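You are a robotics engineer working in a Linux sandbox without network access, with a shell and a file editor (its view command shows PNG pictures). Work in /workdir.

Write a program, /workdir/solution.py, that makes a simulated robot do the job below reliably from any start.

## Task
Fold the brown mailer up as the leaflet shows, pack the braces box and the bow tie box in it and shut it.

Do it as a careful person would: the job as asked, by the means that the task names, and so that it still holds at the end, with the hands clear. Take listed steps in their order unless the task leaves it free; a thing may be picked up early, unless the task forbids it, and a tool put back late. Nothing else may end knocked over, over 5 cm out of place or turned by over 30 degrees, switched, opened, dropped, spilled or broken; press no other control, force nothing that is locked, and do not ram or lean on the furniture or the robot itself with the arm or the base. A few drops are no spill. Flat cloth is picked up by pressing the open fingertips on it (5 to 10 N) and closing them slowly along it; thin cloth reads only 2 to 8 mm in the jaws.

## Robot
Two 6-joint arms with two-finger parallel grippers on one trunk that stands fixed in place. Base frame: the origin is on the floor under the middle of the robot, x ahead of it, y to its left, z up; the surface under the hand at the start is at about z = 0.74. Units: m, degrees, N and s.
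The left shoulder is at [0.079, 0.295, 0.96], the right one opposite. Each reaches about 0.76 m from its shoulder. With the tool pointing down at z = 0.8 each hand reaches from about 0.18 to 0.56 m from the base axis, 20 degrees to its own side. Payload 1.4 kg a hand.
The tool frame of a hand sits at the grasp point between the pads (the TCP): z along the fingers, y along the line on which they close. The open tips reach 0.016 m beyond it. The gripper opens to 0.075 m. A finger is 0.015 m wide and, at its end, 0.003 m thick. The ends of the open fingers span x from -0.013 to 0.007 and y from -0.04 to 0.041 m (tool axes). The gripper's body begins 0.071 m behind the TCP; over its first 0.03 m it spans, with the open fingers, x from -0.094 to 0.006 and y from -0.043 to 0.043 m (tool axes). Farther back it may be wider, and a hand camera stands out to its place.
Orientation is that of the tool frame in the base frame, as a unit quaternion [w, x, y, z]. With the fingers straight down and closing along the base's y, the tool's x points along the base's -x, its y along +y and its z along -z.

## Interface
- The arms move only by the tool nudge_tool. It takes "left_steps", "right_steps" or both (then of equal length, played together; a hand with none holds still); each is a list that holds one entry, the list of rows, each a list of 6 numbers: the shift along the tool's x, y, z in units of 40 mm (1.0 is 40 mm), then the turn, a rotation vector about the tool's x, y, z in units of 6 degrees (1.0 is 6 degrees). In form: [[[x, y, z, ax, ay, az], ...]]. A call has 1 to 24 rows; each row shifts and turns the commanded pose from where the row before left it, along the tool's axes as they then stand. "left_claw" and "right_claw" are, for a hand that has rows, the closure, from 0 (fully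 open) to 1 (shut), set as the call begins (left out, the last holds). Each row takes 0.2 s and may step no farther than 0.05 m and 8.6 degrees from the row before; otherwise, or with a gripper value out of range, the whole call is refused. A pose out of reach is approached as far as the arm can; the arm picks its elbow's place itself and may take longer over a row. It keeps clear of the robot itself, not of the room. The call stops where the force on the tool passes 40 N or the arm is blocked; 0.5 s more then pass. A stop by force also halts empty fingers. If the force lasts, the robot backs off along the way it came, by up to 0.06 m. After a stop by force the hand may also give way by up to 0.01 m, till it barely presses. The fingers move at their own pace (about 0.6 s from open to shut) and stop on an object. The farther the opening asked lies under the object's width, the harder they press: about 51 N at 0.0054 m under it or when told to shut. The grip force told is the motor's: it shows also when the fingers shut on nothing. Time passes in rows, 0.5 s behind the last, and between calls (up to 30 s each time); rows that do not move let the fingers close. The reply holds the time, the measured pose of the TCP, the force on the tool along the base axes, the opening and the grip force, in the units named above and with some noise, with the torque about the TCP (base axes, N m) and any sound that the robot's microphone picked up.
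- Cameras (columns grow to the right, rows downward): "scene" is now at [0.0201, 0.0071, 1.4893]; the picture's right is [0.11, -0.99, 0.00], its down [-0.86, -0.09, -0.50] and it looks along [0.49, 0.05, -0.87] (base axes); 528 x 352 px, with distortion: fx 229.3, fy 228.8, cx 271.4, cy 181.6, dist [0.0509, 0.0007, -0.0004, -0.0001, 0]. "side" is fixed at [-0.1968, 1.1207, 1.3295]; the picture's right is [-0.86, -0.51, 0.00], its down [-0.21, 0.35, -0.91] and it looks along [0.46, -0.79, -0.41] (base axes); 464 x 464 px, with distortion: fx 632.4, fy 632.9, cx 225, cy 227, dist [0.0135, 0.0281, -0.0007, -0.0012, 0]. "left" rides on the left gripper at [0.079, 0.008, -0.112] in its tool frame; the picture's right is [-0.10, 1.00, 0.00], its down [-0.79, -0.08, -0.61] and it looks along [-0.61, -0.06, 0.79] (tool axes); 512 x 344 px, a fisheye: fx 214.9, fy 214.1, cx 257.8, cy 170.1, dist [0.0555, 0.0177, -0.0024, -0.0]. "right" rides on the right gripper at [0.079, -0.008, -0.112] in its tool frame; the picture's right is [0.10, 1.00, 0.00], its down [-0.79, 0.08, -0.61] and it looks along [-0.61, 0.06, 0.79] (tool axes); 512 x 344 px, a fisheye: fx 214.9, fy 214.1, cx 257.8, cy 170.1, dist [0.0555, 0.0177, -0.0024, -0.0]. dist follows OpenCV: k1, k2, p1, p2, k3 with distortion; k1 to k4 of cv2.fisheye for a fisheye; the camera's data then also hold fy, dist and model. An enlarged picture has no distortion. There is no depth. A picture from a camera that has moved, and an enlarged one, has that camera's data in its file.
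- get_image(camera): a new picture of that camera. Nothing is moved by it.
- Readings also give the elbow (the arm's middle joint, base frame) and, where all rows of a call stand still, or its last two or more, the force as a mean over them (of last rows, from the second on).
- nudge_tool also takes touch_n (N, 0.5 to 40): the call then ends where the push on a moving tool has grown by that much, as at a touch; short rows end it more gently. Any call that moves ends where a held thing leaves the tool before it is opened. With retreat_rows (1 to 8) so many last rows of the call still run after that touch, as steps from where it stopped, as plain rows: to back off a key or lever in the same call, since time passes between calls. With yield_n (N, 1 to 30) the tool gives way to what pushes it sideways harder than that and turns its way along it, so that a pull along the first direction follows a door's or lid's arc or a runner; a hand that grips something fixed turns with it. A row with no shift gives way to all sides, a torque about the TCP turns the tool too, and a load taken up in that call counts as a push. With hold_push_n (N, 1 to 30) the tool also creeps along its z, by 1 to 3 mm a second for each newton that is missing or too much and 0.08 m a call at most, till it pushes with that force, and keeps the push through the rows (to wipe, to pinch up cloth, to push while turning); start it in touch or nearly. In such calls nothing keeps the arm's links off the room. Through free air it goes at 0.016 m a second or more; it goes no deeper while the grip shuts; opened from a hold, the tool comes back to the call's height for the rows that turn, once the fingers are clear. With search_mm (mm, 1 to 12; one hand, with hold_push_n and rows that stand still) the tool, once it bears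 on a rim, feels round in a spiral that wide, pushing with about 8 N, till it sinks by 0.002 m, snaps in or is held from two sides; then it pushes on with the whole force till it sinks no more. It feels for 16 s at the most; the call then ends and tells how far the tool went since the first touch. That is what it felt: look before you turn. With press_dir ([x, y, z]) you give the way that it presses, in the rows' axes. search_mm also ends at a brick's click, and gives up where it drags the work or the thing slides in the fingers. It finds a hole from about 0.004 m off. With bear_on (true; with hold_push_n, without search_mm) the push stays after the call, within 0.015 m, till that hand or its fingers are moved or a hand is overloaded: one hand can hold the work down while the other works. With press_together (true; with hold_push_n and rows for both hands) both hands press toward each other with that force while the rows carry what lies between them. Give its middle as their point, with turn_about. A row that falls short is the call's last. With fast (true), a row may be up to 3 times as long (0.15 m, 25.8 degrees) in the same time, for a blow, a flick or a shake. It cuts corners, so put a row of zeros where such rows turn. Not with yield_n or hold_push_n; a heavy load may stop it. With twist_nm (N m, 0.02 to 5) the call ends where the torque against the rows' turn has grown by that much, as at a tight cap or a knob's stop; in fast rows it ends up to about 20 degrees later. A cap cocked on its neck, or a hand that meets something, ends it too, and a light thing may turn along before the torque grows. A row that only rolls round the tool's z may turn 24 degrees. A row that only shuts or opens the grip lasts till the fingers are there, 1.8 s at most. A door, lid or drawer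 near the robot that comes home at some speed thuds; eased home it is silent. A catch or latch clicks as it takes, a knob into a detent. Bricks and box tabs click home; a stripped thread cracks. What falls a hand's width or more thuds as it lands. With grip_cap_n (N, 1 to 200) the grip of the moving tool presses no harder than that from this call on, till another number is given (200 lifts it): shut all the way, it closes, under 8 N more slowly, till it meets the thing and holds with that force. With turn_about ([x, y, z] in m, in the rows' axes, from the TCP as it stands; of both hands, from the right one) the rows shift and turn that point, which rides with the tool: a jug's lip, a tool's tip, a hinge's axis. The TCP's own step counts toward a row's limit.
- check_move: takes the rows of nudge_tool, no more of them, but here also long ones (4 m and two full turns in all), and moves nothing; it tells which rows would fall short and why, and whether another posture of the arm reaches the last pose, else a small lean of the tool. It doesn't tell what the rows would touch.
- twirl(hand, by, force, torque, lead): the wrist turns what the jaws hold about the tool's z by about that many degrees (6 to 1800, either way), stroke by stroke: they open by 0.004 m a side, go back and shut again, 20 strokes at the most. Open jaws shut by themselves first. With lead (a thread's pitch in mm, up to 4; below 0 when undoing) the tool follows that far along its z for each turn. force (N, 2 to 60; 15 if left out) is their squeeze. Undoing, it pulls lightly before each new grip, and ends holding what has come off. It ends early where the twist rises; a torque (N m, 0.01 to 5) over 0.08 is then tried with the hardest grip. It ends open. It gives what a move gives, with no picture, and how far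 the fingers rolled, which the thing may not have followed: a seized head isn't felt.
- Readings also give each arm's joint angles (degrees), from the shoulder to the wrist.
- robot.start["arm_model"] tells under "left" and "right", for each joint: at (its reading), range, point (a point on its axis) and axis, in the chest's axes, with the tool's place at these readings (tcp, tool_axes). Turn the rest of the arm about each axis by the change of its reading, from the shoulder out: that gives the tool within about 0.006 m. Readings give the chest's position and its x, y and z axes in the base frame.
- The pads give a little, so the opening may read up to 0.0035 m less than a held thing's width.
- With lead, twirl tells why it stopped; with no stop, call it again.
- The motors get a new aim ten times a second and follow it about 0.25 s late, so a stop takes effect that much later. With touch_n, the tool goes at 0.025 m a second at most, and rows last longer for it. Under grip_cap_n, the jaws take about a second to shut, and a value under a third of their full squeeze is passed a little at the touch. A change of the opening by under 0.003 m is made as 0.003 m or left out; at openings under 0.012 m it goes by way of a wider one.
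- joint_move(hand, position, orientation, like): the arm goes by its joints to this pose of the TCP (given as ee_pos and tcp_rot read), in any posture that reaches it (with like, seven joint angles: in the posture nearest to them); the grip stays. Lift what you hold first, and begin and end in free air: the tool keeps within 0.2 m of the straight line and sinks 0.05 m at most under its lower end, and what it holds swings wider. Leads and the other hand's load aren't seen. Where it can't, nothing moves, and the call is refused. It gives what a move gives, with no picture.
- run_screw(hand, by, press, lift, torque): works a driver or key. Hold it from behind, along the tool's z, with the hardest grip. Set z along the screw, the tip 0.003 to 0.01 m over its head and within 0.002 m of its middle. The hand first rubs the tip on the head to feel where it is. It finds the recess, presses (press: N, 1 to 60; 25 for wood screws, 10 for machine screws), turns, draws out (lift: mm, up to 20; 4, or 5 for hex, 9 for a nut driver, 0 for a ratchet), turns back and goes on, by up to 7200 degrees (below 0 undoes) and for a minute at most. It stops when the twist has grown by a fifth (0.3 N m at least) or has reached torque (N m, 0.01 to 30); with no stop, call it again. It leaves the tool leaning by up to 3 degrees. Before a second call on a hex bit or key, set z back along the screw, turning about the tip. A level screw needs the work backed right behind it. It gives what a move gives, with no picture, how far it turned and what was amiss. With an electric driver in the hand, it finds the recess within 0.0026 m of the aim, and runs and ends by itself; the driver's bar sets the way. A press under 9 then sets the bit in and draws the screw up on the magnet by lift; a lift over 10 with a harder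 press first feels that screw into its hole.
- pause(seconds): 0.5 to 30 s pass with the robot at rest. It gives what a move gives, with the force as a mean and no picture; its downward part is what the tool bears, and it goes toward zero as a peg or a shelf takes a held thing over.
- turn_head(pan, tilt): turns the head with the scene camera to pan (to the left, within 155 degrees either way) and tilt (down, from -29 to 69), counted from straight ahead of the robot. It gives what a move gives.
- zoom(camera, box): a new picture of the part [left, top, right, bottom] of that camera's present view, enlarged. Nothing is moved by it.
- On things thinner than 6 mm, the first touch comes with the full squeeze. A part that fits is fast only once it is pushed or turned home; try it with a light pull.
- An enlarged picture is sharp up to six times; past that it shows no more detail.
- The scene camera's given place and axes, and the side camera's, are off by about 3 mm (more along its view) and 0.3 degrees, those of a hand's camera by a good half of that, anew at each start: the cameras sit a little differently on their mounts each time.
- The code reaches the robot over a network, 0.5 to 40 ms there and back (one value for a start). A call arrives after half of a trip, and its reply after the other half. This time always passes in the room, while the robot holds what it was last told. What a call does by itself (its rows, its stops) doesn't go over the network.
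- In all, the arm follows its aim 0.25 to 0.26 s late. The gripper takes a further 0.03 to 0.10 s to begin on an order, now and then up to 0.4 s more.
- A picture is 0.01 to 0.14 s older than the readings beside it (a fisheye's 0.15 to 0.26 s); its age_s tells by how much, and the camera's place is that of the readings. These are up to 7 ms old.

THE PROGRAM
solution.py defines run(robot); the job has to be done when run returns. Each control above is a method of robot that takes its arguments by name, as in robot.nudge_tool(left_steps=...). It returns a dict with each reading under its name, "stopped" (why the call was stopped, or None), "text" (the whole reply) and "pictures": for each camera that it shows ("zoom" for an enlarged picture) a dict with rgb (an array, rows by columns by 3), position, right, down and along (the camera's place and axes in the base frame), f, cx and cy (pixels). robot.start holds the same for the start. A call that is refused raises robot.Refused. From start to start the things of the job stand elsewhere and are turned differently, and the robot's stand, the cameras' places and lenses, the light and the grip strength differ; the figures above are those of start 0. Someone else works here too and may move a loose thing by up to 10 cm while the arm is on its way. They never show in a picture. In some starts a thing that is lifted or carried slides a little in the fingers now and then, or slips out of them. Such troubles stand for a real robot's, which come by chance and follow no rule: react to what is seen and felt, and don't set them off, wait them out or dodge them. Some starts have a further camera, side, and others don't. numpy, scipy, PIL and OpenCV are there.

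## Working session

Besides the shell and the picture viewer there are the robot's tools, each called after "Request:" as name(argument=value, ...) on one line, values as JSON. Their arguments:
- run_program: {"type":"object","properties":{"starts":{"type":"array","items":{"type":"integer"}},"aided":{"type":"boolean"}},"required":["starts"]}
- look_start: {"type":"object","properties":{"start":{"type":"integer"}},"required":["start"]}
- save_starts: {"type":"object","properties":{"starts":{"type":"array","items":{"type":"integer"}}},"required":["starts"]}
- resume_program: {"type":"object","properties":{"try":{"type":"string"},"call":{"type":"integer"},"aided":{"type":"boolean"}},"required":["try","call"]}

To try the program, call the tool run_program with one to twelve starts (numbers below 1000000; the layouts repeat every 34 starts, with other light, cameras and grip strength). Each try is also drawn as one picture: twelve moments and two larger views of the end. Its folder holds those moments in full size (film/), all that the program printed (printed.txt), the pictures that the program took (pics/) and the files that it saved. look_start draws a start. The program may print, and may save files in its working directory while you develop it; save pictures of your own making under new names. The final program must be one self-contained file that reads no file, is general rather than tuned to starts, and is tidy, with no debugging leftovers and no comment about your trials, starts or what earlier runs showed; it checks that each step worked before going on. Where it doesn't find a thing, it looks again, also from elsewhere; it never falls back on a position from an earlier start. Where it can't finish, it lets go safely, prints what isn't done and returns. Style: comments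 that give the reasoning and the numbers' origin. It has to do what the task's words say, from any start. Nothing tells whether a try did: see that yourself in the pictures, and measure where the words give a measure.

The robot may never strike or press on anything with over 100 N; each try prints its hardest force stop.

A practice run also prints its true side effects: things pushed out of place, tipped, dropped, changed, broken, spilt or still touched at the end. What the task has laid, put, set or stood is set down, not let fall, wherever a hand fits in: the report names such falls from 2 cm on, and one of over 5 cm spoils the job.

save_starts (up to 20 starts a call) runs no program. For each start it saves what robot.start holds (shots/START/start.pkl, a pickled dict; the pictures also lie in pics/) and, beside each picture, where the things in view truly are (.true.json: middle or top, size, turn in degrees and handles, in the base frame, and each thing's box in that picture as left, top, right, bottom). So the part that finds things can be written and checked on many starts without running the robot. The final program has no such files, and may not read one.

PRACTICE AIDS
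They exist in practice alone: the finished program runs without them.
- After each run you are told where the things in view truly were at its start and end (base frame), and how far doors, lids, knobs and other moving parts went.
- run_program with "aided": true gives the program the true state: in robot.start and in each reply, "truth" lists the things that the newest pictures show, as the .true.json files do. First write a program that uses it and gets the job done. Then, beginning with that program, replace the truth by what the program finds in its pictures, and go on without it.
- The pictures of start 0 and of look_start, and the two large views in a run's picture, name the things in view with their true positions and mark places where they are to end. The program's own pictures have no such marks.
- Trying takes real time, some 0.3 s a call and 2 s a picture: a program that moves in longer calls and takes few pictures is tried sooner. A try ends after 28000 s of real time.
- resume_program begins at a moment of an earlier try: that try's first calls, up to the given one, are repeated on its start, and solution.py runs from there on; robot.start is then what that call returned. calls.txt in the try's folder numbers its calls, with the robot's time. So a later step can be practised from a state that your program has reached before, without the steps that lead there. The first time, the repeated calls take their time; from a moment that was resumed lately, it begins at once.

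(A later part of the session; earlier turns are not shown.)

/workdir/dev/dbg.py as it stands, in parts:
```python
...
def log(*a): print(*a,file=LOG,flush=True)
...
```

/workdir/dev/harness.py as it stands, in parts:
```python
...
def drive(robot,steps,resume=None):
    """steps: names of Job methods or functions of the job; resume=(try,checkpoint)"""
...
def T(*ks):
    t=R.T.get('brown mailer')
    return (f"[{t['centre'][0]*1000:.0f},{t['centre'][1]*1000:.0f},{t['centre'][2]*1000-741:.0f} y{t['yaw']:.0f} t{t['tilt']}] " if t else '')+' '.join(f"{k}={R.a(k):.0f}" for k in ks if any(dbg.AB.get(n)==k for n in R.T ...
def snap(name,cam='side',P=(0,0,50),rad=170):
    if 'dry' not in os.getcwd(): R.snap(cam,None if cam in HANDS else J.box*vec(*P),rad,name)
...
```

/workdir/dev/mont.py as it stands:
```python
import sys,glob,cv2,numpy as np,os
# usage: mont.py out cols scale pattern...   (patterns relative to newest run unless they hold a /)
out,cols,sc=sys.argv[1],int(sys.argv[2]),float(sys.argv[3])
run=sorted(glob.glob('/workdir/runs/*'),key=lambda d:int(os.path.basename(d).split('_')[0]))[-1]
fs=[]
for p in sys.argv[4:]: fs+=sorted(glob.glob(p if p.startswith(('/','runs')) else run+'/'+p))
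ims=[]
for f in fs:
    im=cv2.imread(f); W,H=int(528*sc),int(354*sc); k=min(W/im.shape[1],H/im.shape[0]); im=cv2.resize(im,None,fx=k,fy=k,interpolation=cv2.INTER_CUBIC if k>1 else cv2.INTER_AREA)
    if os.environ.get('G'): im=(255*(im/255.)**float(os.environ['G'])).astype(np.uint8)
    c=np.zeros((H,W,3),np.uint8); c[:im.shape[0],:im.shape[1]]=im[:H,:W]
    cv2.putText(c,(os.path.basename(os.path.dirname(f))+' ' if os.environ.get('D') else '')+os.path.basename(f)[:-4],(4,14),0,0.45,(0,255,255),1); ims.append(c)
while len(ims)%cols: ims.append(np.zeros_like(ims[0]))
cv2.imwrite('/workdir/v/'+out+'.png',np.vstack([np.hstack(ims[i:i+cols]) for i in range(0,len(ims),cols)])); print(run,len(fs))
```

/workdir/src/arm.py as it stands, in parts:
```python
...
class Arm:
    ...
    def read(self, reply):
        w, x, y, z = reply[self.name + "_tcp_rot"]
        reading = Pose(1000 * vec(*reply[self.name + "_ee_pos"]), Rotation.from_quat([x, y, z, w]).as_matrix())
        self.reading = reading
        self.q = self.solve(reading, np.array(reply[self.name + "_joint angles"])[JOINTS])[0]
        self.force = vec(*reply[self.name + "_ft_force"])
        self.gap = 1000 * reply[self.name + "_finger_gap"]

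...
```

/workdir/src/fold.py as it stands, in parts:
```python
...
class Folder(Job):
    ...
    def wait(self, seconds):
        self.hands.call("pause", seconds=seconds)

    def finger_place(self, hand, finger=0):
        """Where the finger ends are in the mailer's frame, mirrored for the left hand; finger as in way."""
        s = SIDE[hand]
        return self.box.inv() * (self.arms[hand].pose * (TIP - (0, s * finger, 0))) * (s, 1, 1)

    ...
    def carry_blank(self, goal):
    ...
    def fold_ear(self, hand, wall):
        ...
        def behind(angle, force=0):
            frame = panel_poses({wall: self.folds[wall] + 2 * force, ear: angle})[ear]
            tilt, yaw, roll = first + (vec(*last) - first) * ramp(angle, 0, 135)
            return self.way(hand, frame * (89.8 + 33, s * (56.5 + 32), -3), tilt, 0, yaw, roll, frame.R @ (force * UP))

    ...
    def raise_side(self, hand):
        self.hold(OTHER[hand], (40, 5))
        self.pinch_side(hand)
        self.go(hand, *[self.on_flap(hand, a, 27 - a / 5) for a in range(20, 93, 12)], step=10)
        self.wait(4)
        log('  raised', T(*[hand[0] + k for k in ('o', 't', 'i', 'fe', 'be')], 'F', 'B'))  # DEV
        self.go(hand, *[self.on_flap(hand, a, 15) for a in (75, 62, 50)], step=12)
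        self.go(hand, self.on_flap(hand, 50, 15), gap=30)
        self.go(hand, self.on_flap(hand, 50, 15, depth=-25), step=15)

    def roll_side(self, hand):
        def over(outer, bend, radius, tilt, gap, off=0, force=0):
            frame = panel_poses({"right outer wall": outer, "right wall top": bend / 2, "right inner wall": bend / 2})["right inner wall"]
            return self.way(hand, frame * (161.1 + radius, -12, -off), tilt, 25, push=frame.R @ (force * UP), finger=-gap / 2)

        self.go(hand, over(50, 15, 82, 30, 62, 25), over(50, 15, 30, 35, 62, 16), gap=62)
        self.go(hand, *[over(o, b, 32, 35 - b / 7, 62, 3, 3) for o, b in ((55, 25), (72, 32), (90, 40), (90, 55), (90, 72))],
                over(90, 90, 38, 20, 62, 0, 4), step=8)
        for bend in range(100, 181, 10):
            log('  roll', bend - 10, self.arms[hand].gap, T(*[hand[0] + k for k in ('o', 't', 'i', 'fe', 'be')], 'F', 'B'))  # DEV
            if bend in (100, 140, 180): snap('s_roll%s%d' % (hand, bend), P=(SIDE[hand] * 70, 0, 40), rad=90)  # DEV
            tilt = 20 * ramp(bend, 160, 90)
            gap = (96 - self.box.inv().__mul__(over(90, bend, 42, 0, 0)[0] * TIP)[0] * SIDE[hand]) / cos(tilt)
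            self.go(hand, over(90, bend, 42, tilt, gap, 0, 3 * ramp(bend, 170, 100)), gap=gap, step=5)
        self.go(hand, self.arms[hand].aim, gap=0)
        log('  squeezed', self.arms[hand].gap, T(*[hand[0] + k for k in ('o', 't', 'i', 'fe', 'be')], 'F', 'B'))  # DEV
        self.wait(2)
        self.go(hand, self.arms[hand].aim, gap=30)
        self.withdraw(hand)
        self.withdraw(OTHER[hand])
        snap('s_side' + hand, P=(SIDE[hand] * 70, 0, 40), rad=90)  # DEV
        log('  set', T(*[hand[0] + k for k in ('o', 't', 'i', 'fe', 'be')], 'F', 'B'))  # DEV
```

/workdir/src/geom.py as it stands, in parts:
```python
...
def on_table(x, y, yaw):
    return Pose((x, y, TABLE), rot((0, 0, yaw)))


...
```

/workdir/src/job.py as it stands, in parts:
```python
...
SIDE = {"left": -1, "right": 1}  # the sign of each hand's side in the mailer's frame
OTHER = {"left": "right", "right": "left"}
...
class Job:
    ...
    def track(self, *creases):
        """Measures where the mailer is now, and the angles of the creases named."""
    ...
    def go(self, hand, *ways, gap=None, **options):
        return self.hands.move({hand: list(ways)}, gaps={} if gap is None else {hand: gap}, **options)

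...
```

Request:
resume_program(try="049_start33", call=173, aided=true)

```text
start 33: the program ran to its end; ended at 469 s after 113 calls; force stops 0; side effects: none; picture: runs/052_start33/film.png
truly, at the start (base frame, m): brown mailer middle [0.35, -0.066, 0.741], turned -94.0 degrees; braces box middle [0.349, -0.449, 0.749], turned 81.0 degrees; brown mailer inside top [0.354, -0.066, 0.743], turned -94.0 degrees; bow tie box middle [0.418, 0.261, 0.749], turned -157.0 degrees; brown mailer right inner wall middle [0.336, -0.256, 0.741], turned to 0.0 degrees (shut 90.0, open 0.0); brown mailer left wall top middle [0.362, 0.092, 0.741], turned to 0.0 degrees (shut 90.0, open 0.0); brown mailer left outer wall middle [0.359, 0.058, 0.741], turned to -0.0 degrees (shut 90.0, open 0.0); brown mailer left front ear middle [0.273, 0.055, 0.741], turned to -0.0 degrees (shut 90.0, open 0.0); brown mailer right wall top middle [0.338, -0.223, 0.741], turned to 0.0 degrees (shut 90.0, open 0.0); brown mailer left inner wall middle [0.364, 0.125, 0.741], turned to 0.0 degrees (shut 90.0, open 0.0); brown mailer right outer wall middle [0.341, -0.189, 0.741], turned to -0.0 degrees (shut 90.0, open 0.0); brown mailer right back ear middle [0.427, -0.187, 0.741], turned to 0.0 degrees (shut 90.0, open 0.0); brown mailer left back ear middle [0.444, 0.042, 0.741], turned to 0.0 degrees (shut 90.0, open 0.0); brown mailer right front ear middle [0.256, -0.174, 0.741], turned to -0.0 degrees (shut 90.0, open 0.0); brown mailer front wall middle [0.263, -0.059, 0.741], turned to -0.0 degrees (shut 90.0, open 0.0); brown mailer back wall middle [0.437, -0.072, 0.741], turned to -0.0 degrees (shut 90.0, open 0.0)
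truly, at the end (base frame, m): brown mailer middle [0.382, 0.012, 0.741], turned -89.0 degrees; braces box middle [0.349, -0.449, 0.749], turned 81.0 degrees; brown mailer inside top [0.386, 0.012, 0.743], turned -89.0 degrees; bow tie box middle [0.419, 0.371, 0.749], turned -179.0 degrees; brown mailer left inner wall middle [0.379, 0.204, 0.743], turned to 0.0 degrees (shut 90.0, open 0.0); brown mailer left wall top middle [0.379, 0.17, 0.742], turned to 0.7 degrees (shut 90.0, open 0.0); brown mailer right wall top middle [0.384, -0.121, 0.792], turned to 19.2 degrees (shut 90.0, open 0.0); brown mailer left front ear middle [0.322, 0.126, 0.771], turned to 11.4 degrees (shut 90.0, open 0.0); brown mailer left lid wing middle [0.466, 0.118, 0.854], turned to 0.0 degrees (shut 90.0, open 0.0); brown mailer right inner wall middle [0.384, -0.1, 0.816], turned to 66.6 degrees (shut 90.0, open 0.0); brown mailer left outer wall middle [0.38, 0.136, 0.742], turned to 0.6 degrees (shut 90.0, open 0.0); brown mailer right lid wing middle [0.473, -0.09, 0.853], turned to -8.3 degrees (shut 90.0, open 0.0); brown mailer right outer wall middle [0.384, -0.1, 0.765], turned to 50.6 degrees (shut 90.0, open 0.0); brown mailer left back ear middle [0.42, 0.109, 0.776], turned to 77.0 degrees (shut 90.0, open 0.0); brown mailer right front ear middle [0.345, -0.083, 0.775], turned to 78.7 degrees (shut 90.0, open 0.0); brown mailer right back ear middle [0.424, -0.083, 0.776], turned to 75.7 degrees (shut 90.0, open 0.0)
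truly, parts that move: brown mailer right inner wall turns from 90 (shut) to 0 (open) degrees: 0 at the start, 0 to 120.4 on the way, 66.6 at the end; brown mailer left wall top turns from 90 (shut) to 0 (open) degrees: 0 at the start, 0 to 4.1 on the way, 0.7 at the end; brown mailer left outer wall turns from 90 (shut) to 0 (open) degrees: -0 at the start, -5.5 to 0.8 on the way, 0.6 at the end; brown mailer left front ear turns from 90 (shut) to 0 (open) degrees: -0 at the start, -1.4 to 24.9 on the way, 11.4 at the end; brown mailer right wall top turns from 90 (shut) to 0 (open) degrees: 0 at the start, -1.2 to 38.3 on the way, 19.2 at the end; brown mailer left inner wall turns from 90 (shut) to 0 (open) degrees: 0 at the start, 0 to 0.1 on the way, 0 at the end; brown mailer right outer wall turns from 90 (shut) to 0 (open) degrees: -0 at the start, -0 to 91.5 on the way, 50.6 at the end; brown mailer right back ear turns from 90 (shut) to 0 (open) degrees: 0 at the start, -1 to 129.1 on the way, 75.7 at the end
```

```bash
cd /workdir && dev/L && G=0.7 python3 dev/mont.py m 3 1 's_*.png'
```

```text
  track [447.5   6.7 -91.3] [439,11,0 y-91 t0] 
== fix call 174 t 259
  bent [454,5,3 y-99 t1] lfe=25 F=105 B=76
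  bent [455,6,0 y-100 t0] rfe=134 F=64 B=76
  pushed [455,6,0 y-100 t0] F=92 B=76
  track [ 465.3    1.3 -100.4] [455,6,0 y-100 t0] 
  set [455,6,0 y-100 t0] F=80 B=76 lfe=12 rfe=79 lbe=-1 rbe=-1 lw=0 rw=-8
== fold_ears_front call 207 t 328
  pinched 2.2 [456,15,1 y-100 t1] ro=2 rt=2 ri=30 lo=0 lt=1 li=0
  track [391.8   9.  -89.9] [380,13,0 y-89 t0] 
== carry call 219 t 342
  bent [380,13,0 y-89 t0] lbe=131 F=80 B=62
  bent [381,13,0 y-89 t0] rbe=129 F=80 B=58
  pushed [381,13,0 y-89 t0] F=80 B=85
  track [390.4   9.1 -90. ] [381,13,0 y-89 t0] 
  set [381,13,0 y-89 t0] F=80 B=79 lfe=12 rfe=78 lbe=77 rbe=76 lw=0 rw=-8
== fold_ears_back call 251 t 412
  pinched 2.1 [381,13,0 y-89 t0] ro=8 rt=1 ri=27 lo=1 lt=1 li=0
  raised [381,12,0 y-89 t0] ro=84 rt=-0 ri=18 rfe=88 rbe=88 F=77 B=74
== raise_side_right call 264 t 439
  roll 90 62.199999999999996 [382,12,0 y-89 t0] ro=92 rt=14 ri=81 rfe=95 rbe=94 F=75 B=72
  roll 100 52.1 [382,12,0 y-89 t0] ro=90 rt=11 ri=94 rfe=91 rbe=91 F=75 B=72
  roll 110 49.099999999999994 [382,12,0 y-89 t0] ro=90 rt=11 ri=104 rfe=90 rbe=90 F=75 B=72
  roll 120 46.199999999999996 [382,12,0 y-89 t0] ro=88 rt=10 ri=113 rfe=89 rbe=89 F=75 B=72
  roll 130 42.3 [382,12,0 y-89 t0] ro=89 rt=10 ri=118 rfe=89 rbe=89 F=75 B=72
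  roll 140 36.4 [382,12,0 y-89 t0] ro=90 rt=16 ri=120 rfe=90 rbe=90 F=75 B=73
  roll 150 33.2 [382,12,0 y-89 t0] ro=90 rt=23 ri=117 rfe=90 rbe=89 F=76 B=73
  roll 160 28.8 [382,12,0 y-89 t0] ro=90 rt=29 ri=116 rfe=90 rbe=89 F=76 B=73
  roll 170 26.700000000000003 [382,12,0 y-89 t0] ro=90 rt=33 ri=116 rfe=90 rbe=89 F=76 B=74
  squeezed 25.1 [382,12,0 y-89 t0] ro=90 rt=35 ri=115 rfe=90 rbe=89 F=76 B=74
  set [382,12,0 y-89 t0] ro=51 rt=19 ri=67 rfe=79 rbe=76 F=78 B=76
== roll_side_right call 286 t 469
```

View /workdir/v/m.png

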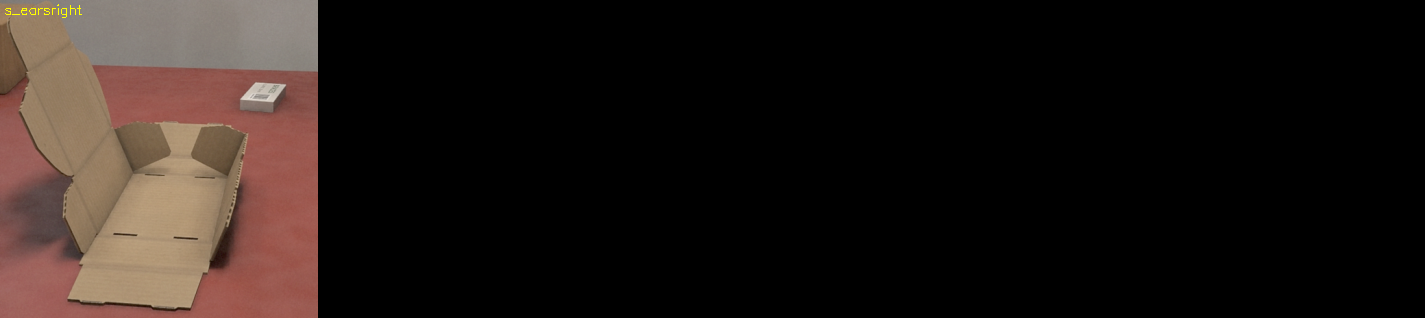

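```bash
cd /workdir && cat dev/mont.py; ls runs | tail -5; ls runs/052_start33; cat dev/dbg.py
```

```text
import sys,glob,cv2,numpy as np,os
# usage: mont.py out cols scale pattern...   (patterns relative to newest run unless they hold a /)
out,cols,sc=sys.argv[1],int(sys.argv[2]),float(sys.argv[3])
run=sorted(glob.glob('/workdir/runs/*'),key=lambda d:int(os.path.basename(d).split('_')[0]))[-1]
fs=[]
for p in sys.argv[4:]: fs+=sorted(glob.glob(p if p.startswith(('/','runs')) else run+'/'+p))
ims=[]
for f in fs:
    im=cv2.imread(f); W,H=int(528*sc),int(354*sc); k=min(W/im.shape[1],H/im.shape[0]); im=cv2.resize(im,None,fx=k,fy=k,interpolation=cv2.INTER_CUBIC if k>1 else cv2.INTER_AREA)
    if os.environ.get('G'): im=(255*(im/255.)**float(os.environ['G'])).astype(np.uint8)
    c=np.zeros((H,W,3),np.uint8); c[:im.shape[0],:im.shape[1]]=im[:H,:W]
    cv2.putText(c,(os.path.basename(os.path.dirname(f))+' ' if os.environ.get('D') else '')+os.path.basename(f)[:-4],(4,14),0,0.45,(0,255,255),1); ims.append(c)
while len(ims)%cols: ims.append(np.zeros_like(ims[0]))
cv2.imwrite('/workdir/v/'+out+'.png',np.vstack([np.hstack(ims[i:i+cols]) for i in range(0,len(ims),cols)])); print(run,len(fs))
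048_start33
049_start33
050_start33
051_start33
052_start33
calls.txt
ck_carry.pkl
ck_fix.pkl
ck_fold_ears_back.pkl
ck_fold_ears_front.pkl
ck_raise_side_right.pkl
ck_roll_side_right.pkl
film
film.png
log.txt
pics
printed.txt
s_earsback.png
s_earsfront.png
s_rollright100.png
s_rollright140.png
s_rollright180.png
s_sideright.png
solution.py
import sys,os,json,pickle,re; sys.path.insert(0,'/workdir/src')
from see import *
np.set_printoptions(precision=1,suppress=True,linewidth=200)
LOG=open('log.txt','w')
def log(*a): print(*a,file=LOG,flush=True)
AB={'front wall':'F','back wall':'B','lid':'lid','tuck flap':'tuck'}
for s_,c_ in (('left','l'),('right','r')):
    for n_,a_ in (('front ear','fe'),('back ear','be'),('outer wall','o'),('wall top','t'),('inner wall','i'),('lid wing','w')): AB[s_+' '+n_]=c_+a_
class Spy:
    """wraps the robot: keeps truth, logs odd replies"""
    def __init__(s,r):
        s.r=r; s.start={**pickle.load(open(f'/workdir/shots/{start_no()%34}/start.pkl','rb')),**r.start} if 'arm_model' not in r.start else r.start; s.Refused=r.Refused; s.n=0; s.T={}; s.seen=[]; s.note(r.start); s.cams={}; s.last=r.start
    def note(s,r):
        if 'truth' in r:
            s.seen=[t['name'].replace('brown mailer ','') for t in r['truth']]
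            s.T.update(zip(s.seen,r['truth']))
    def __getattr__(s,name):
        def f(**k):
            s.n+=1; r=getattr(s.r,name)(**k); s.note(r)
            if name in('nudge_tool','joint_move','pause'):
                s.last=r
                ex=[l for l in r['text'].split('\n') if l.strip() and not l.startswith(('time','left_','right_','chest','head','left joints','right joints','stops so far'))]
                if ex or r['stopped']: log('   >>',s.n,r['stopped'],ex)
            return r
        return f
    def A(s,*ks):
        d={AB[n]:s.T[n]['now'] for n in s.seen if n in AB}
        return ' '.join(f"{k}={d[k]:.0f}" if k in d else k+'=?' for k in (ks or sorted(d)))
    def a(s,k):
        return [s.T[n]['now'] for n in s.T if AB.get(n)==k][0]
    def box(s):
        t=s.T['brown mailer']; return f"c={np.array(t['centre'])*1000} yaw={t['yaw']} tilt={t['tilt']}"
    def snap(s,cam,P=None,rad=150,name=None):
        if cam not in s.cams or P is None or cam in HANDS: p=s.get_image(camera=cam)['pictures'][cam]; s.cams[cam]=Camera(p)
        if P is not None:
            c=s.cams[cam]; u,v=c.project(P)[0]; r=rad*c.f[0]/np.linalg.norm(P-c.pose.p); H,W=c.rgb.shape[:2]; w=r*W/H
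            p=s.zoom(camera=cam,box=[float(max(0,u-w)),float(max(0,v-r)),float(min(W,u+w)),float(min(H,v+r))])['pictures']['zoom']
        if name: cv2.imwrite(name+'.png',p['rgb'][:,:,::-1])
        return p
def start_no(): return int(re.search(r'start(\d+)',os.getcwd()).group(1))
DOWN=np.diag([-1.,1,-1])
def rest(h): return Pose((300,420*(1 if h=='left' else -1),1000),DOWN)
def views(arm,B,n=8):
    C=[]
    for dx,dy in ((-60,60),(40,60),(-60,-40),(40,-40),(0,0)):
        for yaw in range(-160,161,40):
            for tilt in ((0,0),(0,35),(35,0),(-35,0),(0,-25)):
                R=rot((0,0,yaw))@DOWN@rot((*tilt,0)); P=Pose(B.p+(dx,dy*arm.side,110),R)
                c=P*(79,0,-112); al=R@(-0.61,0,0.79)
                if al[2]>-0.55 or np.linalg.norm(c+al*(TABLE-c[2])/al[2]-B*(0,30,0))>120 or (P*(-44,0,-190))[0]<240: continue
                q,miss=arm.joints_for(P,arm.first_guess(P))
                if miss<1 and arm.margin(q)>8: C.append((q,P))
    Q=np.array([c[0] for c in C])*(2,2,2,1,1,.5); I=[int(np.argmin(np.linalg.norm(Q-Q.mean(0),axis=1)))]
    while len(I)<n: I.append(int(np.argmax(np.linalg.norm(Q[:,None]-Q[I],axis=2).min(1))))
    return [C[i][1] for i in sorted(I,key=lambda i:C[i][0][5])]
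def setup(robot):
    r=Spy(robot); H=Hands(r); f=f'/workdir/dev/cal{start_no()}.pkl'
    for h in HANDS: H.jump(h,rest(h))
    if 'dry' in os.getcwd() and not os.path.exists(f):
        t=r.T['brown mailer']; return r,H,on_table(t['centre'][0]*1000,t['centre'][1]*1000,t['yaw'])
    if not os.path.exists(f):
        t=r.T['brown mailer']; B=on_table(t['centre'][0]*1000,t['centre'][1]*1000,t['yaw']); S=[]
        for h in HANDS:
            for P in views(H.arms[h],B):
                H.jump(h,P); H.call('pause',seconds=0.5); s=Sight(H.arms[h],H.call('get_image',camera=h)['pictures'][h])
                if s.match(B): S.append(s)
            H.jump(h,rest(h))
        B,cost=calibrate(H.arms,S,B); log('cal',len(S),cost,B.p,B.yaw)
        pickle.dump(({h:H.arms[h].error for h in HANDS},B),open(f,'wb'))
    e,B=pickle.load(open(f,'rb'))
    for h in HANDS: H.arms[h].error=e[h]; H.jump(h,rest(h))
    return r,H,B
TIP=vec(1.5,0,16)
def at(B,p,z,x,off=TIP):
    R=B.R@axes(z,x); return Pose(B*p-R@vec(*off),R)
def where(H,h,B,off=TIP): return B.inv()*(H.arms[h].pose*vec(*off))
```

```bash
cd /workdir && G=0.7 python3 dev/mont.py m 3 1 's_*.png'; ls -la v/m.png
```

```text
/workdir/runs/052_start33 6
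-rw-r--r-- 1 agent agent 1046325 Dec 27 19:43 v/m.png
```

View /workdir/v/m.png

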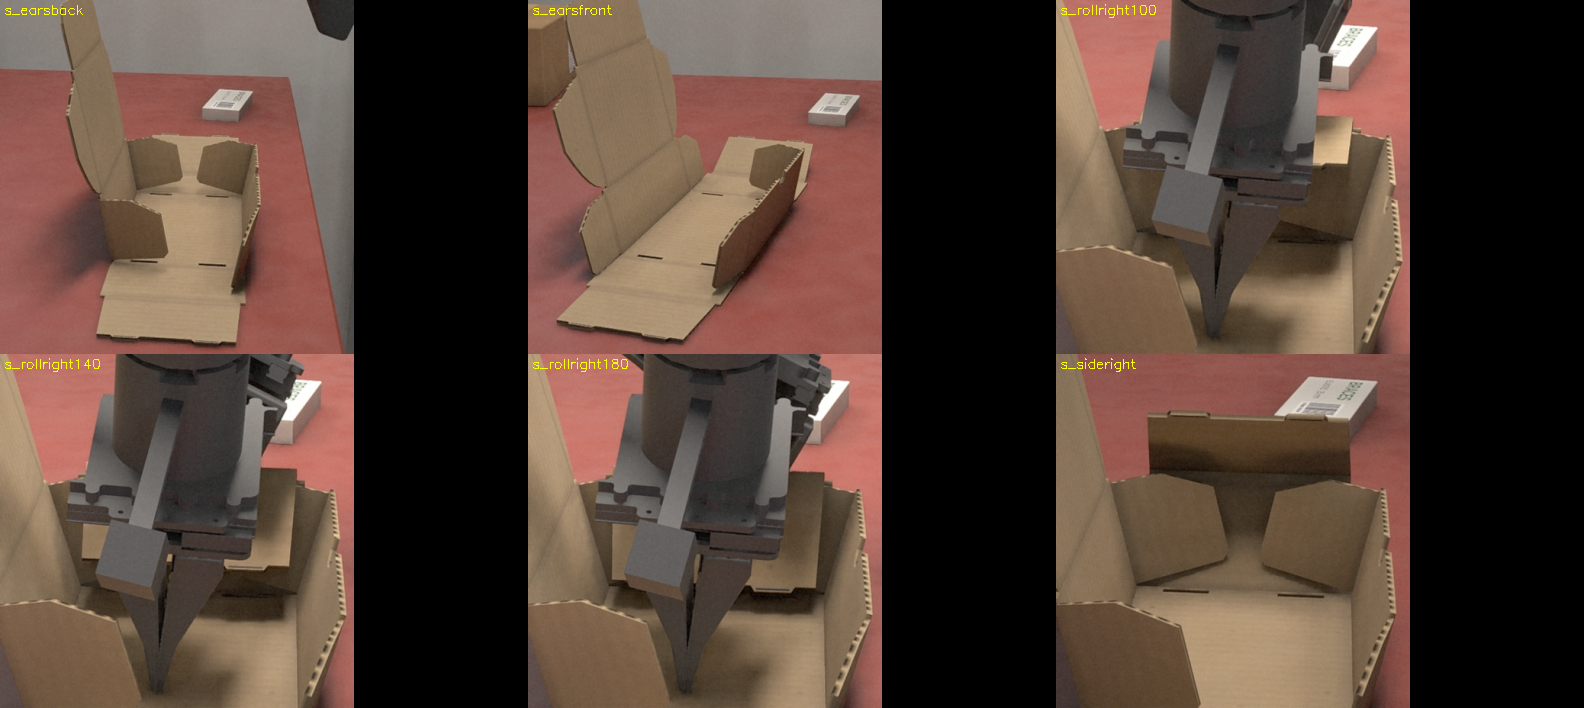

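```bash
cd /workdir && sed -n '174,186p;264,286p' runs/052_start33/calls.txt | cut -c1-230; ls runs/052_start33/film runs/052_start33/pics | head -40
```

```text
174 258.6 s zoom
175 260.1 s joint_move
176 261.7 s nudge_tool
177 264.4 s nudge_tool
178 265.8 s joint_move
179 267.1 s nudge_tool
180 271.8 s nudge_tool
181 279.3 s pause
182 281.1 s nudge_tool
183 282.6 s nudge_tool
184 283.8 s joint_move
185 287.0 s nudge_tool
186 288.4 s joint_move
264 439.1 s nudge_tool
265 440.9 s nudge_tool
266 445.4 s nudge_tool
267 445.5 s zoom
268 446.6 s nudge_tool
269 447.6 s nudge_tool
270 448.6 s nudge_tool
271 449.5 s nudge_tool
272 449.6 s zoom
273 450.9 s nudge_tool
274 452.1 s nudge_tool
275 453.4 s nudge_tool
276 454.7 s nudge_tool
277 454.7 s zoom
278 455.5 s nudge_tool
279 456.2 s nudge_tool
280 458.8 s pause
281 461.2 s nudge_tool
282 462.9 s nudge_tool
283 464.5 s joint_move
284 467.6 s nudge_tool
285 469.1 s joint_move
286 469.1 s zoom
runs/052_start33/film:
00_258s.png
01_279s.png
02_294s.png
03_311s.png
04_328s.png
05_345s.png
06_365s.png
07_386s.png
08_406s.png
09_429s.png
10_452s.png
11_469s.png

runs/052_start33/pics:
209_zoom.json
209_zoom.png
210_zoom.json
210_zoom.png
245_zoom.json
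245_zoom.png
246_side.json
246_side.png
247_zoom.json
247_zoom.png
259_zoom.json
259_zoom.png
294_zoom.json
294_zoom.png
295_zoom.json
295_zoom.png
312_zoom.json
312_zoom.png
317_zoom.json
317_zoom.png
323_zoom.json
323_zoom.png
332_zoom.json
332_zoom.png
```

View /workdir/runs/052_start33/film.png

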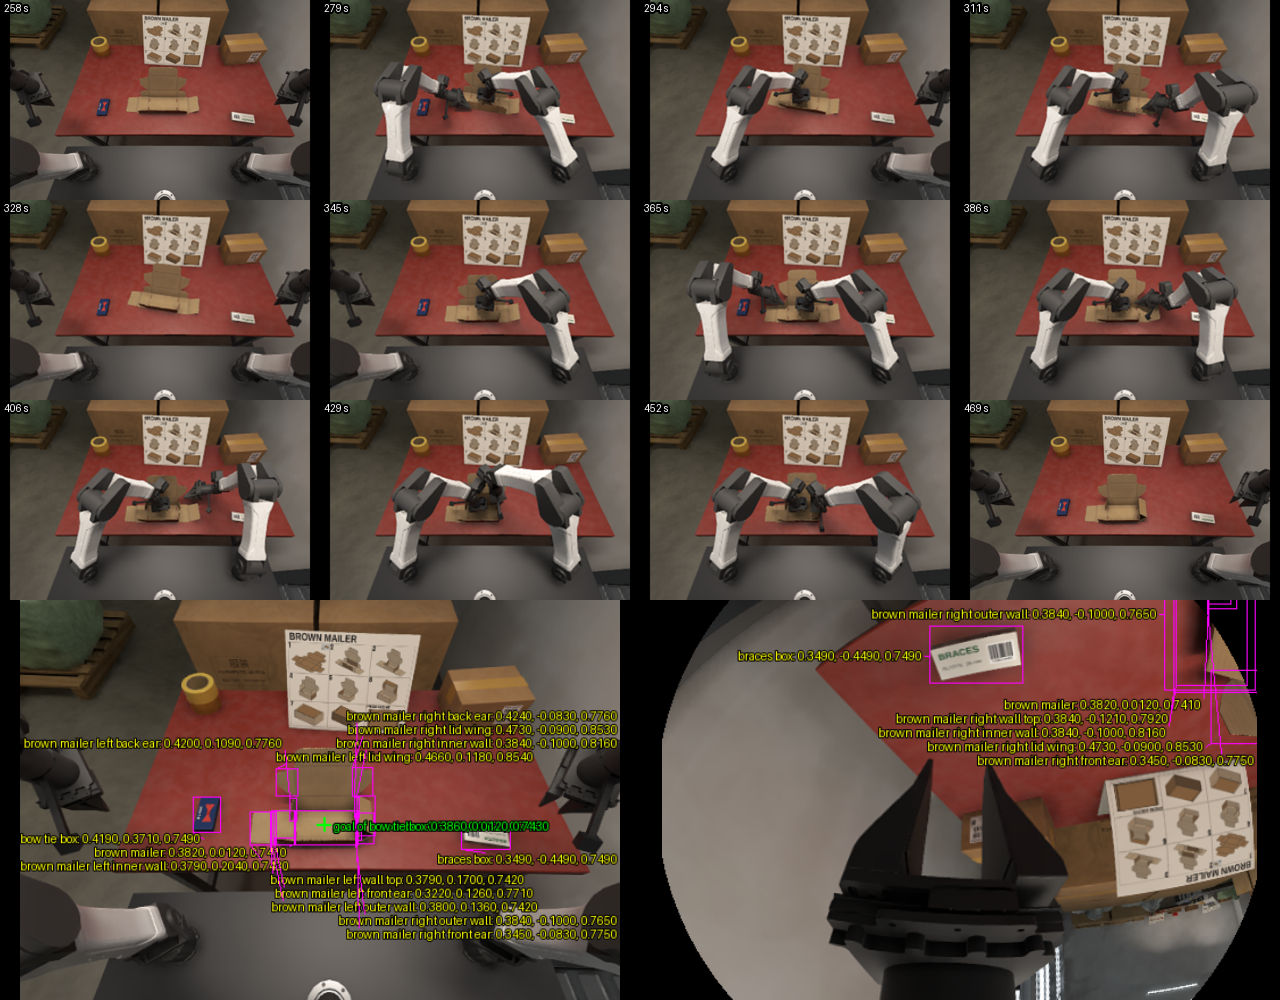

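```bash
cd /workdir && python3 - <<'E'
import re
s=open('src/fold.py').read()
s=s.replace('''self.folds[wall] + 2 * force, ear: angle})[ear]''','''self.folds[wall] + force, ear: angle})[ear]''')
s=s.replace('''frame * (89.8 + 33, s * (56.5 + 32), -3)''','''frame * (89.8 + 37, s * (56.5 + 17), -3)''')
s=s.replace('''"right wall top": bend / 2, "right inner wall": bend / 2})["right inner wall"]''','''"right wall top": min(bend * 0.8, 80), "right inner wall": bend - min(bend * 0.8, 80)})["right inner wall"]''')
s=s.replace('''if bend in (100, 140, 180): snap('s_roll%s%d' % (hand, bend), P=(SIDE[hand] * 70, 0, 40), rad=90)  # DEV''','''if bend in (100, 140, 180): snap('s_roll%s%d' % (hand, bend), P=(SIDE[hand] * 70, 0, 40), rad=90); snap('s_rollh%d' % bend, OTHER[hand])  # DEV''')
s=s.replace('''        self.wait(2)
        self.go(hand, self.arms[hand].aim, gap=30)''','''        self.wait(2)
        snap('s_rollz', hand); log('  waited', self.arms[hand].gap, self.finger_place(hand), T(*[hand[0] + k for k in ('o', 't', 'i', 'fe', 'be')], 'F', 'B'))  # DEV
        self.go(hand, self.arms[hand].aim, gap=30)''')
open('src/fold.py','w').write(s)
E
cat > solution.py <<'E'
import sys; sys.path.insert(0,'/workdir/dev')
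from harness import *
def fix(j): j.folds.update(front=80,back=79); j.track()
def carry(j): j.carry_blank(on_table(390,0,-90))
def run(robot): drive(robot,[fix,('fold_ears','front'),carry,('fold_ears','back'),('raise_side','left'),('roll_side','left')],('049_start33','fold_front'))
E
cat dev/dry.py; python3 dev/dry.py 33 2>&1 | tail -20
```

```text
"""dry run of solution.py against a perfect kinematic robot (reach check only)"""
import sys,os,pickle,runpy; sys.path.insert(0,'/workdir/src')
sys.path.insert(0,'/workdir/dev')
from body import *
import inspect
n=int(sys.argv[1]); d=f'/tmp/dry_start{n}'; os.makedirs(d,exist_ok=True); os.chdir(d)
SEEN=set(); HM=float(os.environ.get('HM',25))
class Dry:
    Refused=Exception
    def __init__(s):
        s.start=pickle.load(open(f'/workdir/shots/{n}/start.pkl','rb')); s.A={h:Arm(h,s.start) for h in HANDS}
        import json; T=json.load(open(f'/workdir/shots/{n}/pics/000_scene.true.json')); s.start['truth']=T if isinstance(T,list) else T['things']
        s.state=dict(s.start,stopped=None,text='')
        for a in s.A.values(): a.read(s.start)
    def load(s,j):
        for h in HANDS: s.A[h].error=j.arms[h].error; s.A[h].gap=j.arms[h].gap; s.put(h,j.arms[h].command,j.arms[h].q); s.state[h+'_finger_gap']=j.arms[h].gap/1000
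    def put(s,h,P,q=None):
        a=s.A[h]; a.q=a.solve(P,a.q if q is None else q)[0]; a.reading=P; x,y,z,w=Rotation.from_matrix(P.R).as_quat()
        s.state.update({h+'_ee_pos':P.p/1000,h+'_tcp_rot':[w,x,y,z],h+'_joint angles':np.insert(a.q,2,0)})
    def joint_move(s,hand,position,orientation,like):
        w,x,y,z=orientation; q=np.array(like)[JOINTS]
        if s.A[hand].margin(q)<0: print('JUMP out of range',hand,q.round())
        s.put(hand,Pose(1000*vec(*position),Rotation.from_quat([x,y,z,w]).as_matrix()),q); return s.state
    def nudge_tool(s,**k):
        for h in HANDS:
            if h+'_claw' in k: s.A[h].gap=75*(1-k[h+'_claw']); s.state[h+'_finger_gap']=s.A[h].gap/1000
        n=max(len(k.get(h+'_steps',[[]])[0]) for h in HANDS); worst={}
        for i in range(n):
            for h in HANDS:
                if h+'_steps' in k: row=k[h+'_steps'][0][i]; s.put(h,s.A[h].reading*Pose(40*vec(*row[:3]),rot(6*vec(*row[3:]))))
            if i%3==0 or i==n-1:
                c=clear({h:cloud(s.A[h],s.A[h].q,s.A[h].gap) for h in HANDS}); c.update({h[0]+'joint':2.5*min(s.A[h].margin(s.A[h].q),s.A[h].q[2]-32) for h in HANDS})
                for a,b in c.items(): worst[a]=min(worst.get(a,1e9),b)
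        bad={a:round(b/(2.5 if 'joint' in a else 1)) for a,b in worst.items() if b<(-15 if 'table' in a else HM if a=='hands' else 15)}
        if bad:
            ln='/'.join(f'{f.function}:{f.lineno}' for f in inspect.stack()[::-1] if f.filename.endswith(('solution.py','job.py','fold.py')))
            if (ln,tuple(bad)) not in SEEN: print(ln,bad); SEEN.add((ln,tuple(bad)))
        return s.state
    def zoom(s,**k): return dict(s.state,pictures={'zoom':s.start['pictures']['scene']})
    def __getattr__(s,name): return lambda **k:s.state
runpy.run_path('/workdir/solution.py')['run'](Dry()); print('dry ok')
run:5/raise_side:199/go:145 {'hands': 11}
run:5/raise_side:202/go:145 {'hands': 25}
run:5/roll_side:219/go:145 {'hands': 21}
run:5/roll_side:220/go:145 {'hands': 19}
run:5/roll_side:224/go:145 {'hands': 19}
run:5/roll_side:225/withdraw:141/go:145 {'hands': 19}
dry ok
```

```bash
cd /workdir && sed -i 's/self.hold(OTHER\[hand\], (40, 5))/self.hold(OTHER[hand], (45, 5), tilt=25)/' src/fold.py && python3 dev/dry.py 33 2>&1 | tail -20
```

```text
dry ok
```

Request:
resume_program(try="049_start33", call=173, aided=true)

```text
start 33: the program ran to its end; ended at 482 s after 123 calls; force stops 0; side effects: none; picture: runs/053_start33/film.png
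truly, at the start (base frame, m): brown mailer middle [0.35, -0.066, 0.741], turned -94.0 degrees; braces box middle [0.349, -0.449, 0.749], turned 81.0 degrees; brown mailer inside top [0.354, -0.066, 0.743], turned -94.0 degrees; bow tie box middle [0.418, 0.261, 0.749], turned -157.0 degrees; brown mailer right inner wall middle [0.336, -0.256, 0.741], turned to 0.0 degrees (shut 90.0, open 0.0); brown mailer left wall top middle [0.362, 0.092, 0.741], turned to 0.0 degrees (shut 90.0, open 0.0); brown mailer left outer wall middle [0.359, 0.058, 0.741], turned to -0.0 degrees (shut 90.0, open 0.0); brown mailer left front ear middle [0.273, 0.055, 0.741], turned to -0.0 degrees (shut 90.0, open 0.0); brown mailer right wall top middle [0.338, -0.223, 0.741], turned to 0.0 degrees (shut 90.0, open 0.0); brown mailer left inner wall middle [0.364, 0.125, 0.741], turned to 0.0 degrees (shut 90.0, open 0.0); brown mailer right outer wall middle [0.341, -0.189, 0.741], turned to -0.0 degrees (shut 90.0, open 0.0); brown mailer right back ear middle [0.427, -0.187, 0.741], turned to 0.0 degrees (shut 90.0, open 0.0); brown mailer left back ear middle [0.444, 0.042, 0.741], turned to 0.0 degrees (shut 90.0, open 0.0); brown mailer right front ear middle [0.256, -0.174, 0.741], turned to -0.0 degrees (shut 90.0, open 0.0); brown mailer front wall middle [0.263, -0.059, 0.741], turned to -0.0 degrees (shut 90.0, open 0.0); brown mailer back wall middle [0.437, -0.072, 0.741], turned to -0.0 degrees (shut 90.0, open 0.0)
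truly, at the end (base frame, m): brown mailer middle [0.384, 0.013, 0.769], turned -86.0 degrees; braces box middle [0.349, -0.449, 0.749], turned 81.0 degrees; brown mailer inside top [0.388, 0.013, 0.768], turned -86.0 degrees; bow tie box middle [0.419, 0.371, 0.749], turned -179.0 degrees; brown mailer right inner wall middle [0.404, -0.174, 0.782], turned to 26.7 degrees (shut 90.0, open 0.0); brown mailer left wall top middle [0.396, 0.153, 0.809], turned to 0.5 degrees (shut 90.0, open 0.0); brown mailer left inner wall middle [0.411, 0.142, 0.834], turned to 73.8 degrees (shut 90.0, open 0.0); brown mailer right wall top middle [0.395, -0.144, 0.77], turned to 0.8 degrees (shut 90.0, open 0.0); brown mailer left front ear middle [0.361, 0.104, 0.816], turned to 83.6 degrees (shut 90.0, open 0.0); brown mailer left outer wall middle [0.386, 0.128, 0.788], turned to 45.1 degrees (shut 90.0, open 0.0); brown mailer right front ear middle [0.374, -0.081, 0.816], turned to 82.8 degrees (shut 90.0, open 0.0); brown mailer right outer wall middle [0.393, -0.111, 0.769], turned to 0.3 degrees (shut 90.0, open 0.0); brown mailer left back ear middle [0.454, 0.112, 0.768], turned to 81.8 degrees (shut 90.0, open 0.0)
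truly, parts that move: brown mailer right inner wall turns from 90 (shut) to 0 (open) degrees: 0 at the start, 0 to 32.5 on the way, 26.7 at the end; brown mailer left wall top turns from 90 (shut) to 0 (open) degrees: 0 at the start, -11.4 to 32.2 on the way, 0.5 at the end; brown mailer left outer wall turns from 90 (shut) to 0 (open) degrees: -0 at the start, -0 to 90.4 on the way, 45.1 at the end; brown mailer left front ear turns from 90 (shut) to 0 (open) degrees: -0 at the start, -1.4 to 141.9 on the way, 83.6 at the end; brown mailer right wall top turns from 90 (shut) to 0 (open) degrees: 0 at the start, 0 to 2.2 on the way, 0.8 at the end; brown mailer left inner wall turns from 90 (shut) to 0 (open) degrees: 0 at the start, 0 to 126.5 on the way, 73.8 at the end; brown mailer right outer wall turns from 90 (shut) to 0 (open) degrees: -0 at the start, -0 to 2.3 on the way, 0.3 at the end; brown mailer right back ear turns from 90 (shut) to 0 (open) degrees: 0 at the start, -1.5 to 0.8 on the way, 0.8 at the end
```

```bash
cd /workdir && dev/L && G=0.7 python3 dev/mont.py m 3 1 's_*.png'
```

```text
  track [447.5   6.7 -91.3] [439,11,0 y-91 t0] 
== fix call 174 t 259
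  bent [439,11,0 y-91 t0] lfe=142 F=72 B=78
  bent [439,11,0 y-91 t0] rfe=141 F=71 B=78
  pushed [439,11,0 y-91 t0] F=92 B=78
  track [447.3   6.7 -91.3] [439,11,0 y-91 t0] 
  set [439,11,0 y-91 t0] F=80 B=78 lfe=84 rfe=83 lbe=-1 rbe=-1 lw=0 rw=-8
== fold_ears_front call 207 t 328
  pinched 2.1 [440,18,2 y-91 t1] ro=2 rt=2 ri=30 lo=0 lt=-0 li=0
  track [391.    8.1 -89.8] [383,12,0 y-89 t0] 
== carry call 219 t 343
  bent [383,12,0 y-89 t0] lbe=139 F=80 B=67
  bent [382,13,0 y-89 t0] rbe=-2 F=80 B=27
  pushed [382,13,0 y-89 t0] F=80 B=27
  track [424.9   7.5 -89.6] [389,13,27 y-89 t27] 
  set [389,13,27 y-89 t27] F=80 B=31 lfe=83 rfe=83 lbe=82 rbe=-1 lw=0 rw=-8
== fold_ears_back call 251 t 413
  lifted [222.4   0.   -2.1] [383,13,0 y-89 t0] ro=0 rt=1 ri=27 lo=6 lt=6 li=5
  lifted [222.8   0.   -2.1] [383,13,0 y-89 t0] ro=0 rt=1 ri=27 lo=6 lt=6 li=6
  pinched 2.1 [383,13,0 y-89 t0] ro=0 rt=1 ri=27 lo=12 lt=11 li=12
  raised [384,14,3 y-90 t1] lo=90 lt=5 li=4 lfe=90 lbe=90 F=79 B=32
== raise_side_left call 270 t 456
  roll 90 62.300000000000004 [384,13,0 y-90 t0] lo=72 lt=12 li=96 lfe=84 lbe=82 F=78 B=32
  roll 100 55.4 [384,13,0 y-90 t0] lo=77 lt=-5 li=116 lfe=92 lbe=82 F=79 B=32
  roll 110 54.699999999999996 [384,13,0 y-90 t0] lo=80 lt=-11 li=121 lfe=97 lbe=82 F=79 B=32
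  roll 120 54.699999999999996 [384,13,0 y-90 t0] lo=82 lt=-11 li=122 lfe=101 lbe=82 F=80 B=32
  roll 130 54.699999999999996 [384,13,0 y-90 t0] lo=84 lt=-11 li=122 lfe=106 lbe=84 F=81 B=32
  roll 140 54.699999999999996 [384,13,0 y-90 t0] lo=86 lt=-11 li=122 lfe=110 lbe=86 F=82 B=32
  roll 150 54.699999999999996 [384,13,0 y-90 t0] lo=88 lt=-11 li=122 lfe=114 lbe=88 F=83 B=32
  roll 160 54.6 [384,13,0 y-90 t0] lo=90 lt=-11 li=122 lfe=118 lbe=89 F=84 B=32
  roll 170 54.5 [384,13,0 y-90 t0] lo=90 lt=-11 li=123 lfe=118 lbe=89 F=85 B=32
  squeezed 54.0 [385,13,0 y-90 t0] lo=89 lt=-11 li=123 lfe=114 lbe=89 F=85 B=32
  waited 52.900000000000006 [ 77.5 -17.4  34.2] [385,13,0 y-90 t0] lo=88 lt=-10 li=125 lfe=109 lbe=88 F=86 B=32
   >> 292 stopped in row 6 (left hand): the held thing left the tool; the commanded pose is now the measured one ['stopped in row 6 (left hand): the held thing left the tool; the commanded pose is now the measured one']
  set [384,13,28 y-86 t29] lo=45 lt=0 li=74 lfe=84 lbe=82 F=80 B=33
== roll_side_left call 296 t 482
```

View /workdir/v/m.png

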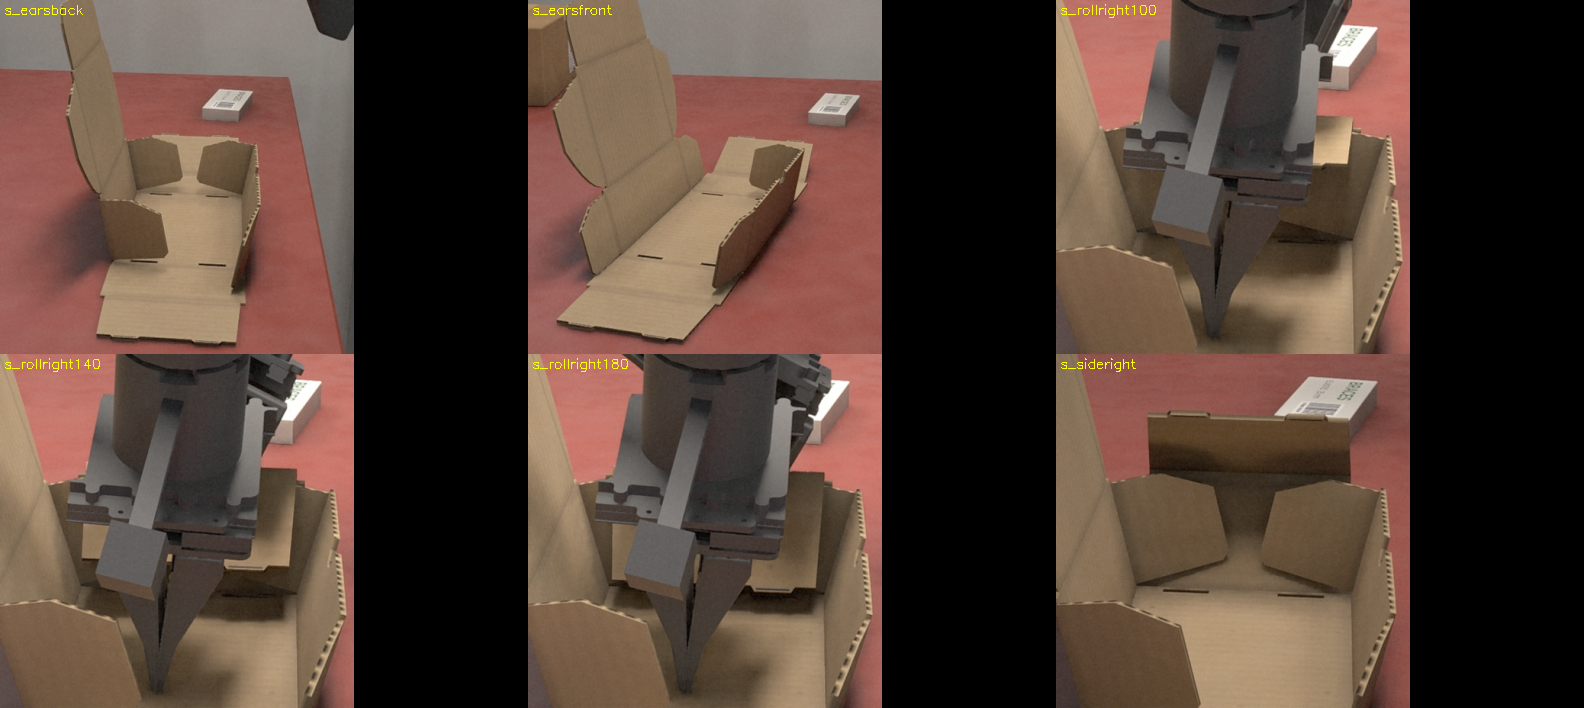

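```bash
cd /workdir && echo 'exit 0' >> dev/L && G=0.7 python3 dev/mont.py m 3 0.9 's_earsb*' 's_rollh1[08]*' 's_rollleft1[08]*' 's_rollz*'
```

```text
/workdir/runs/053_start33 6
```

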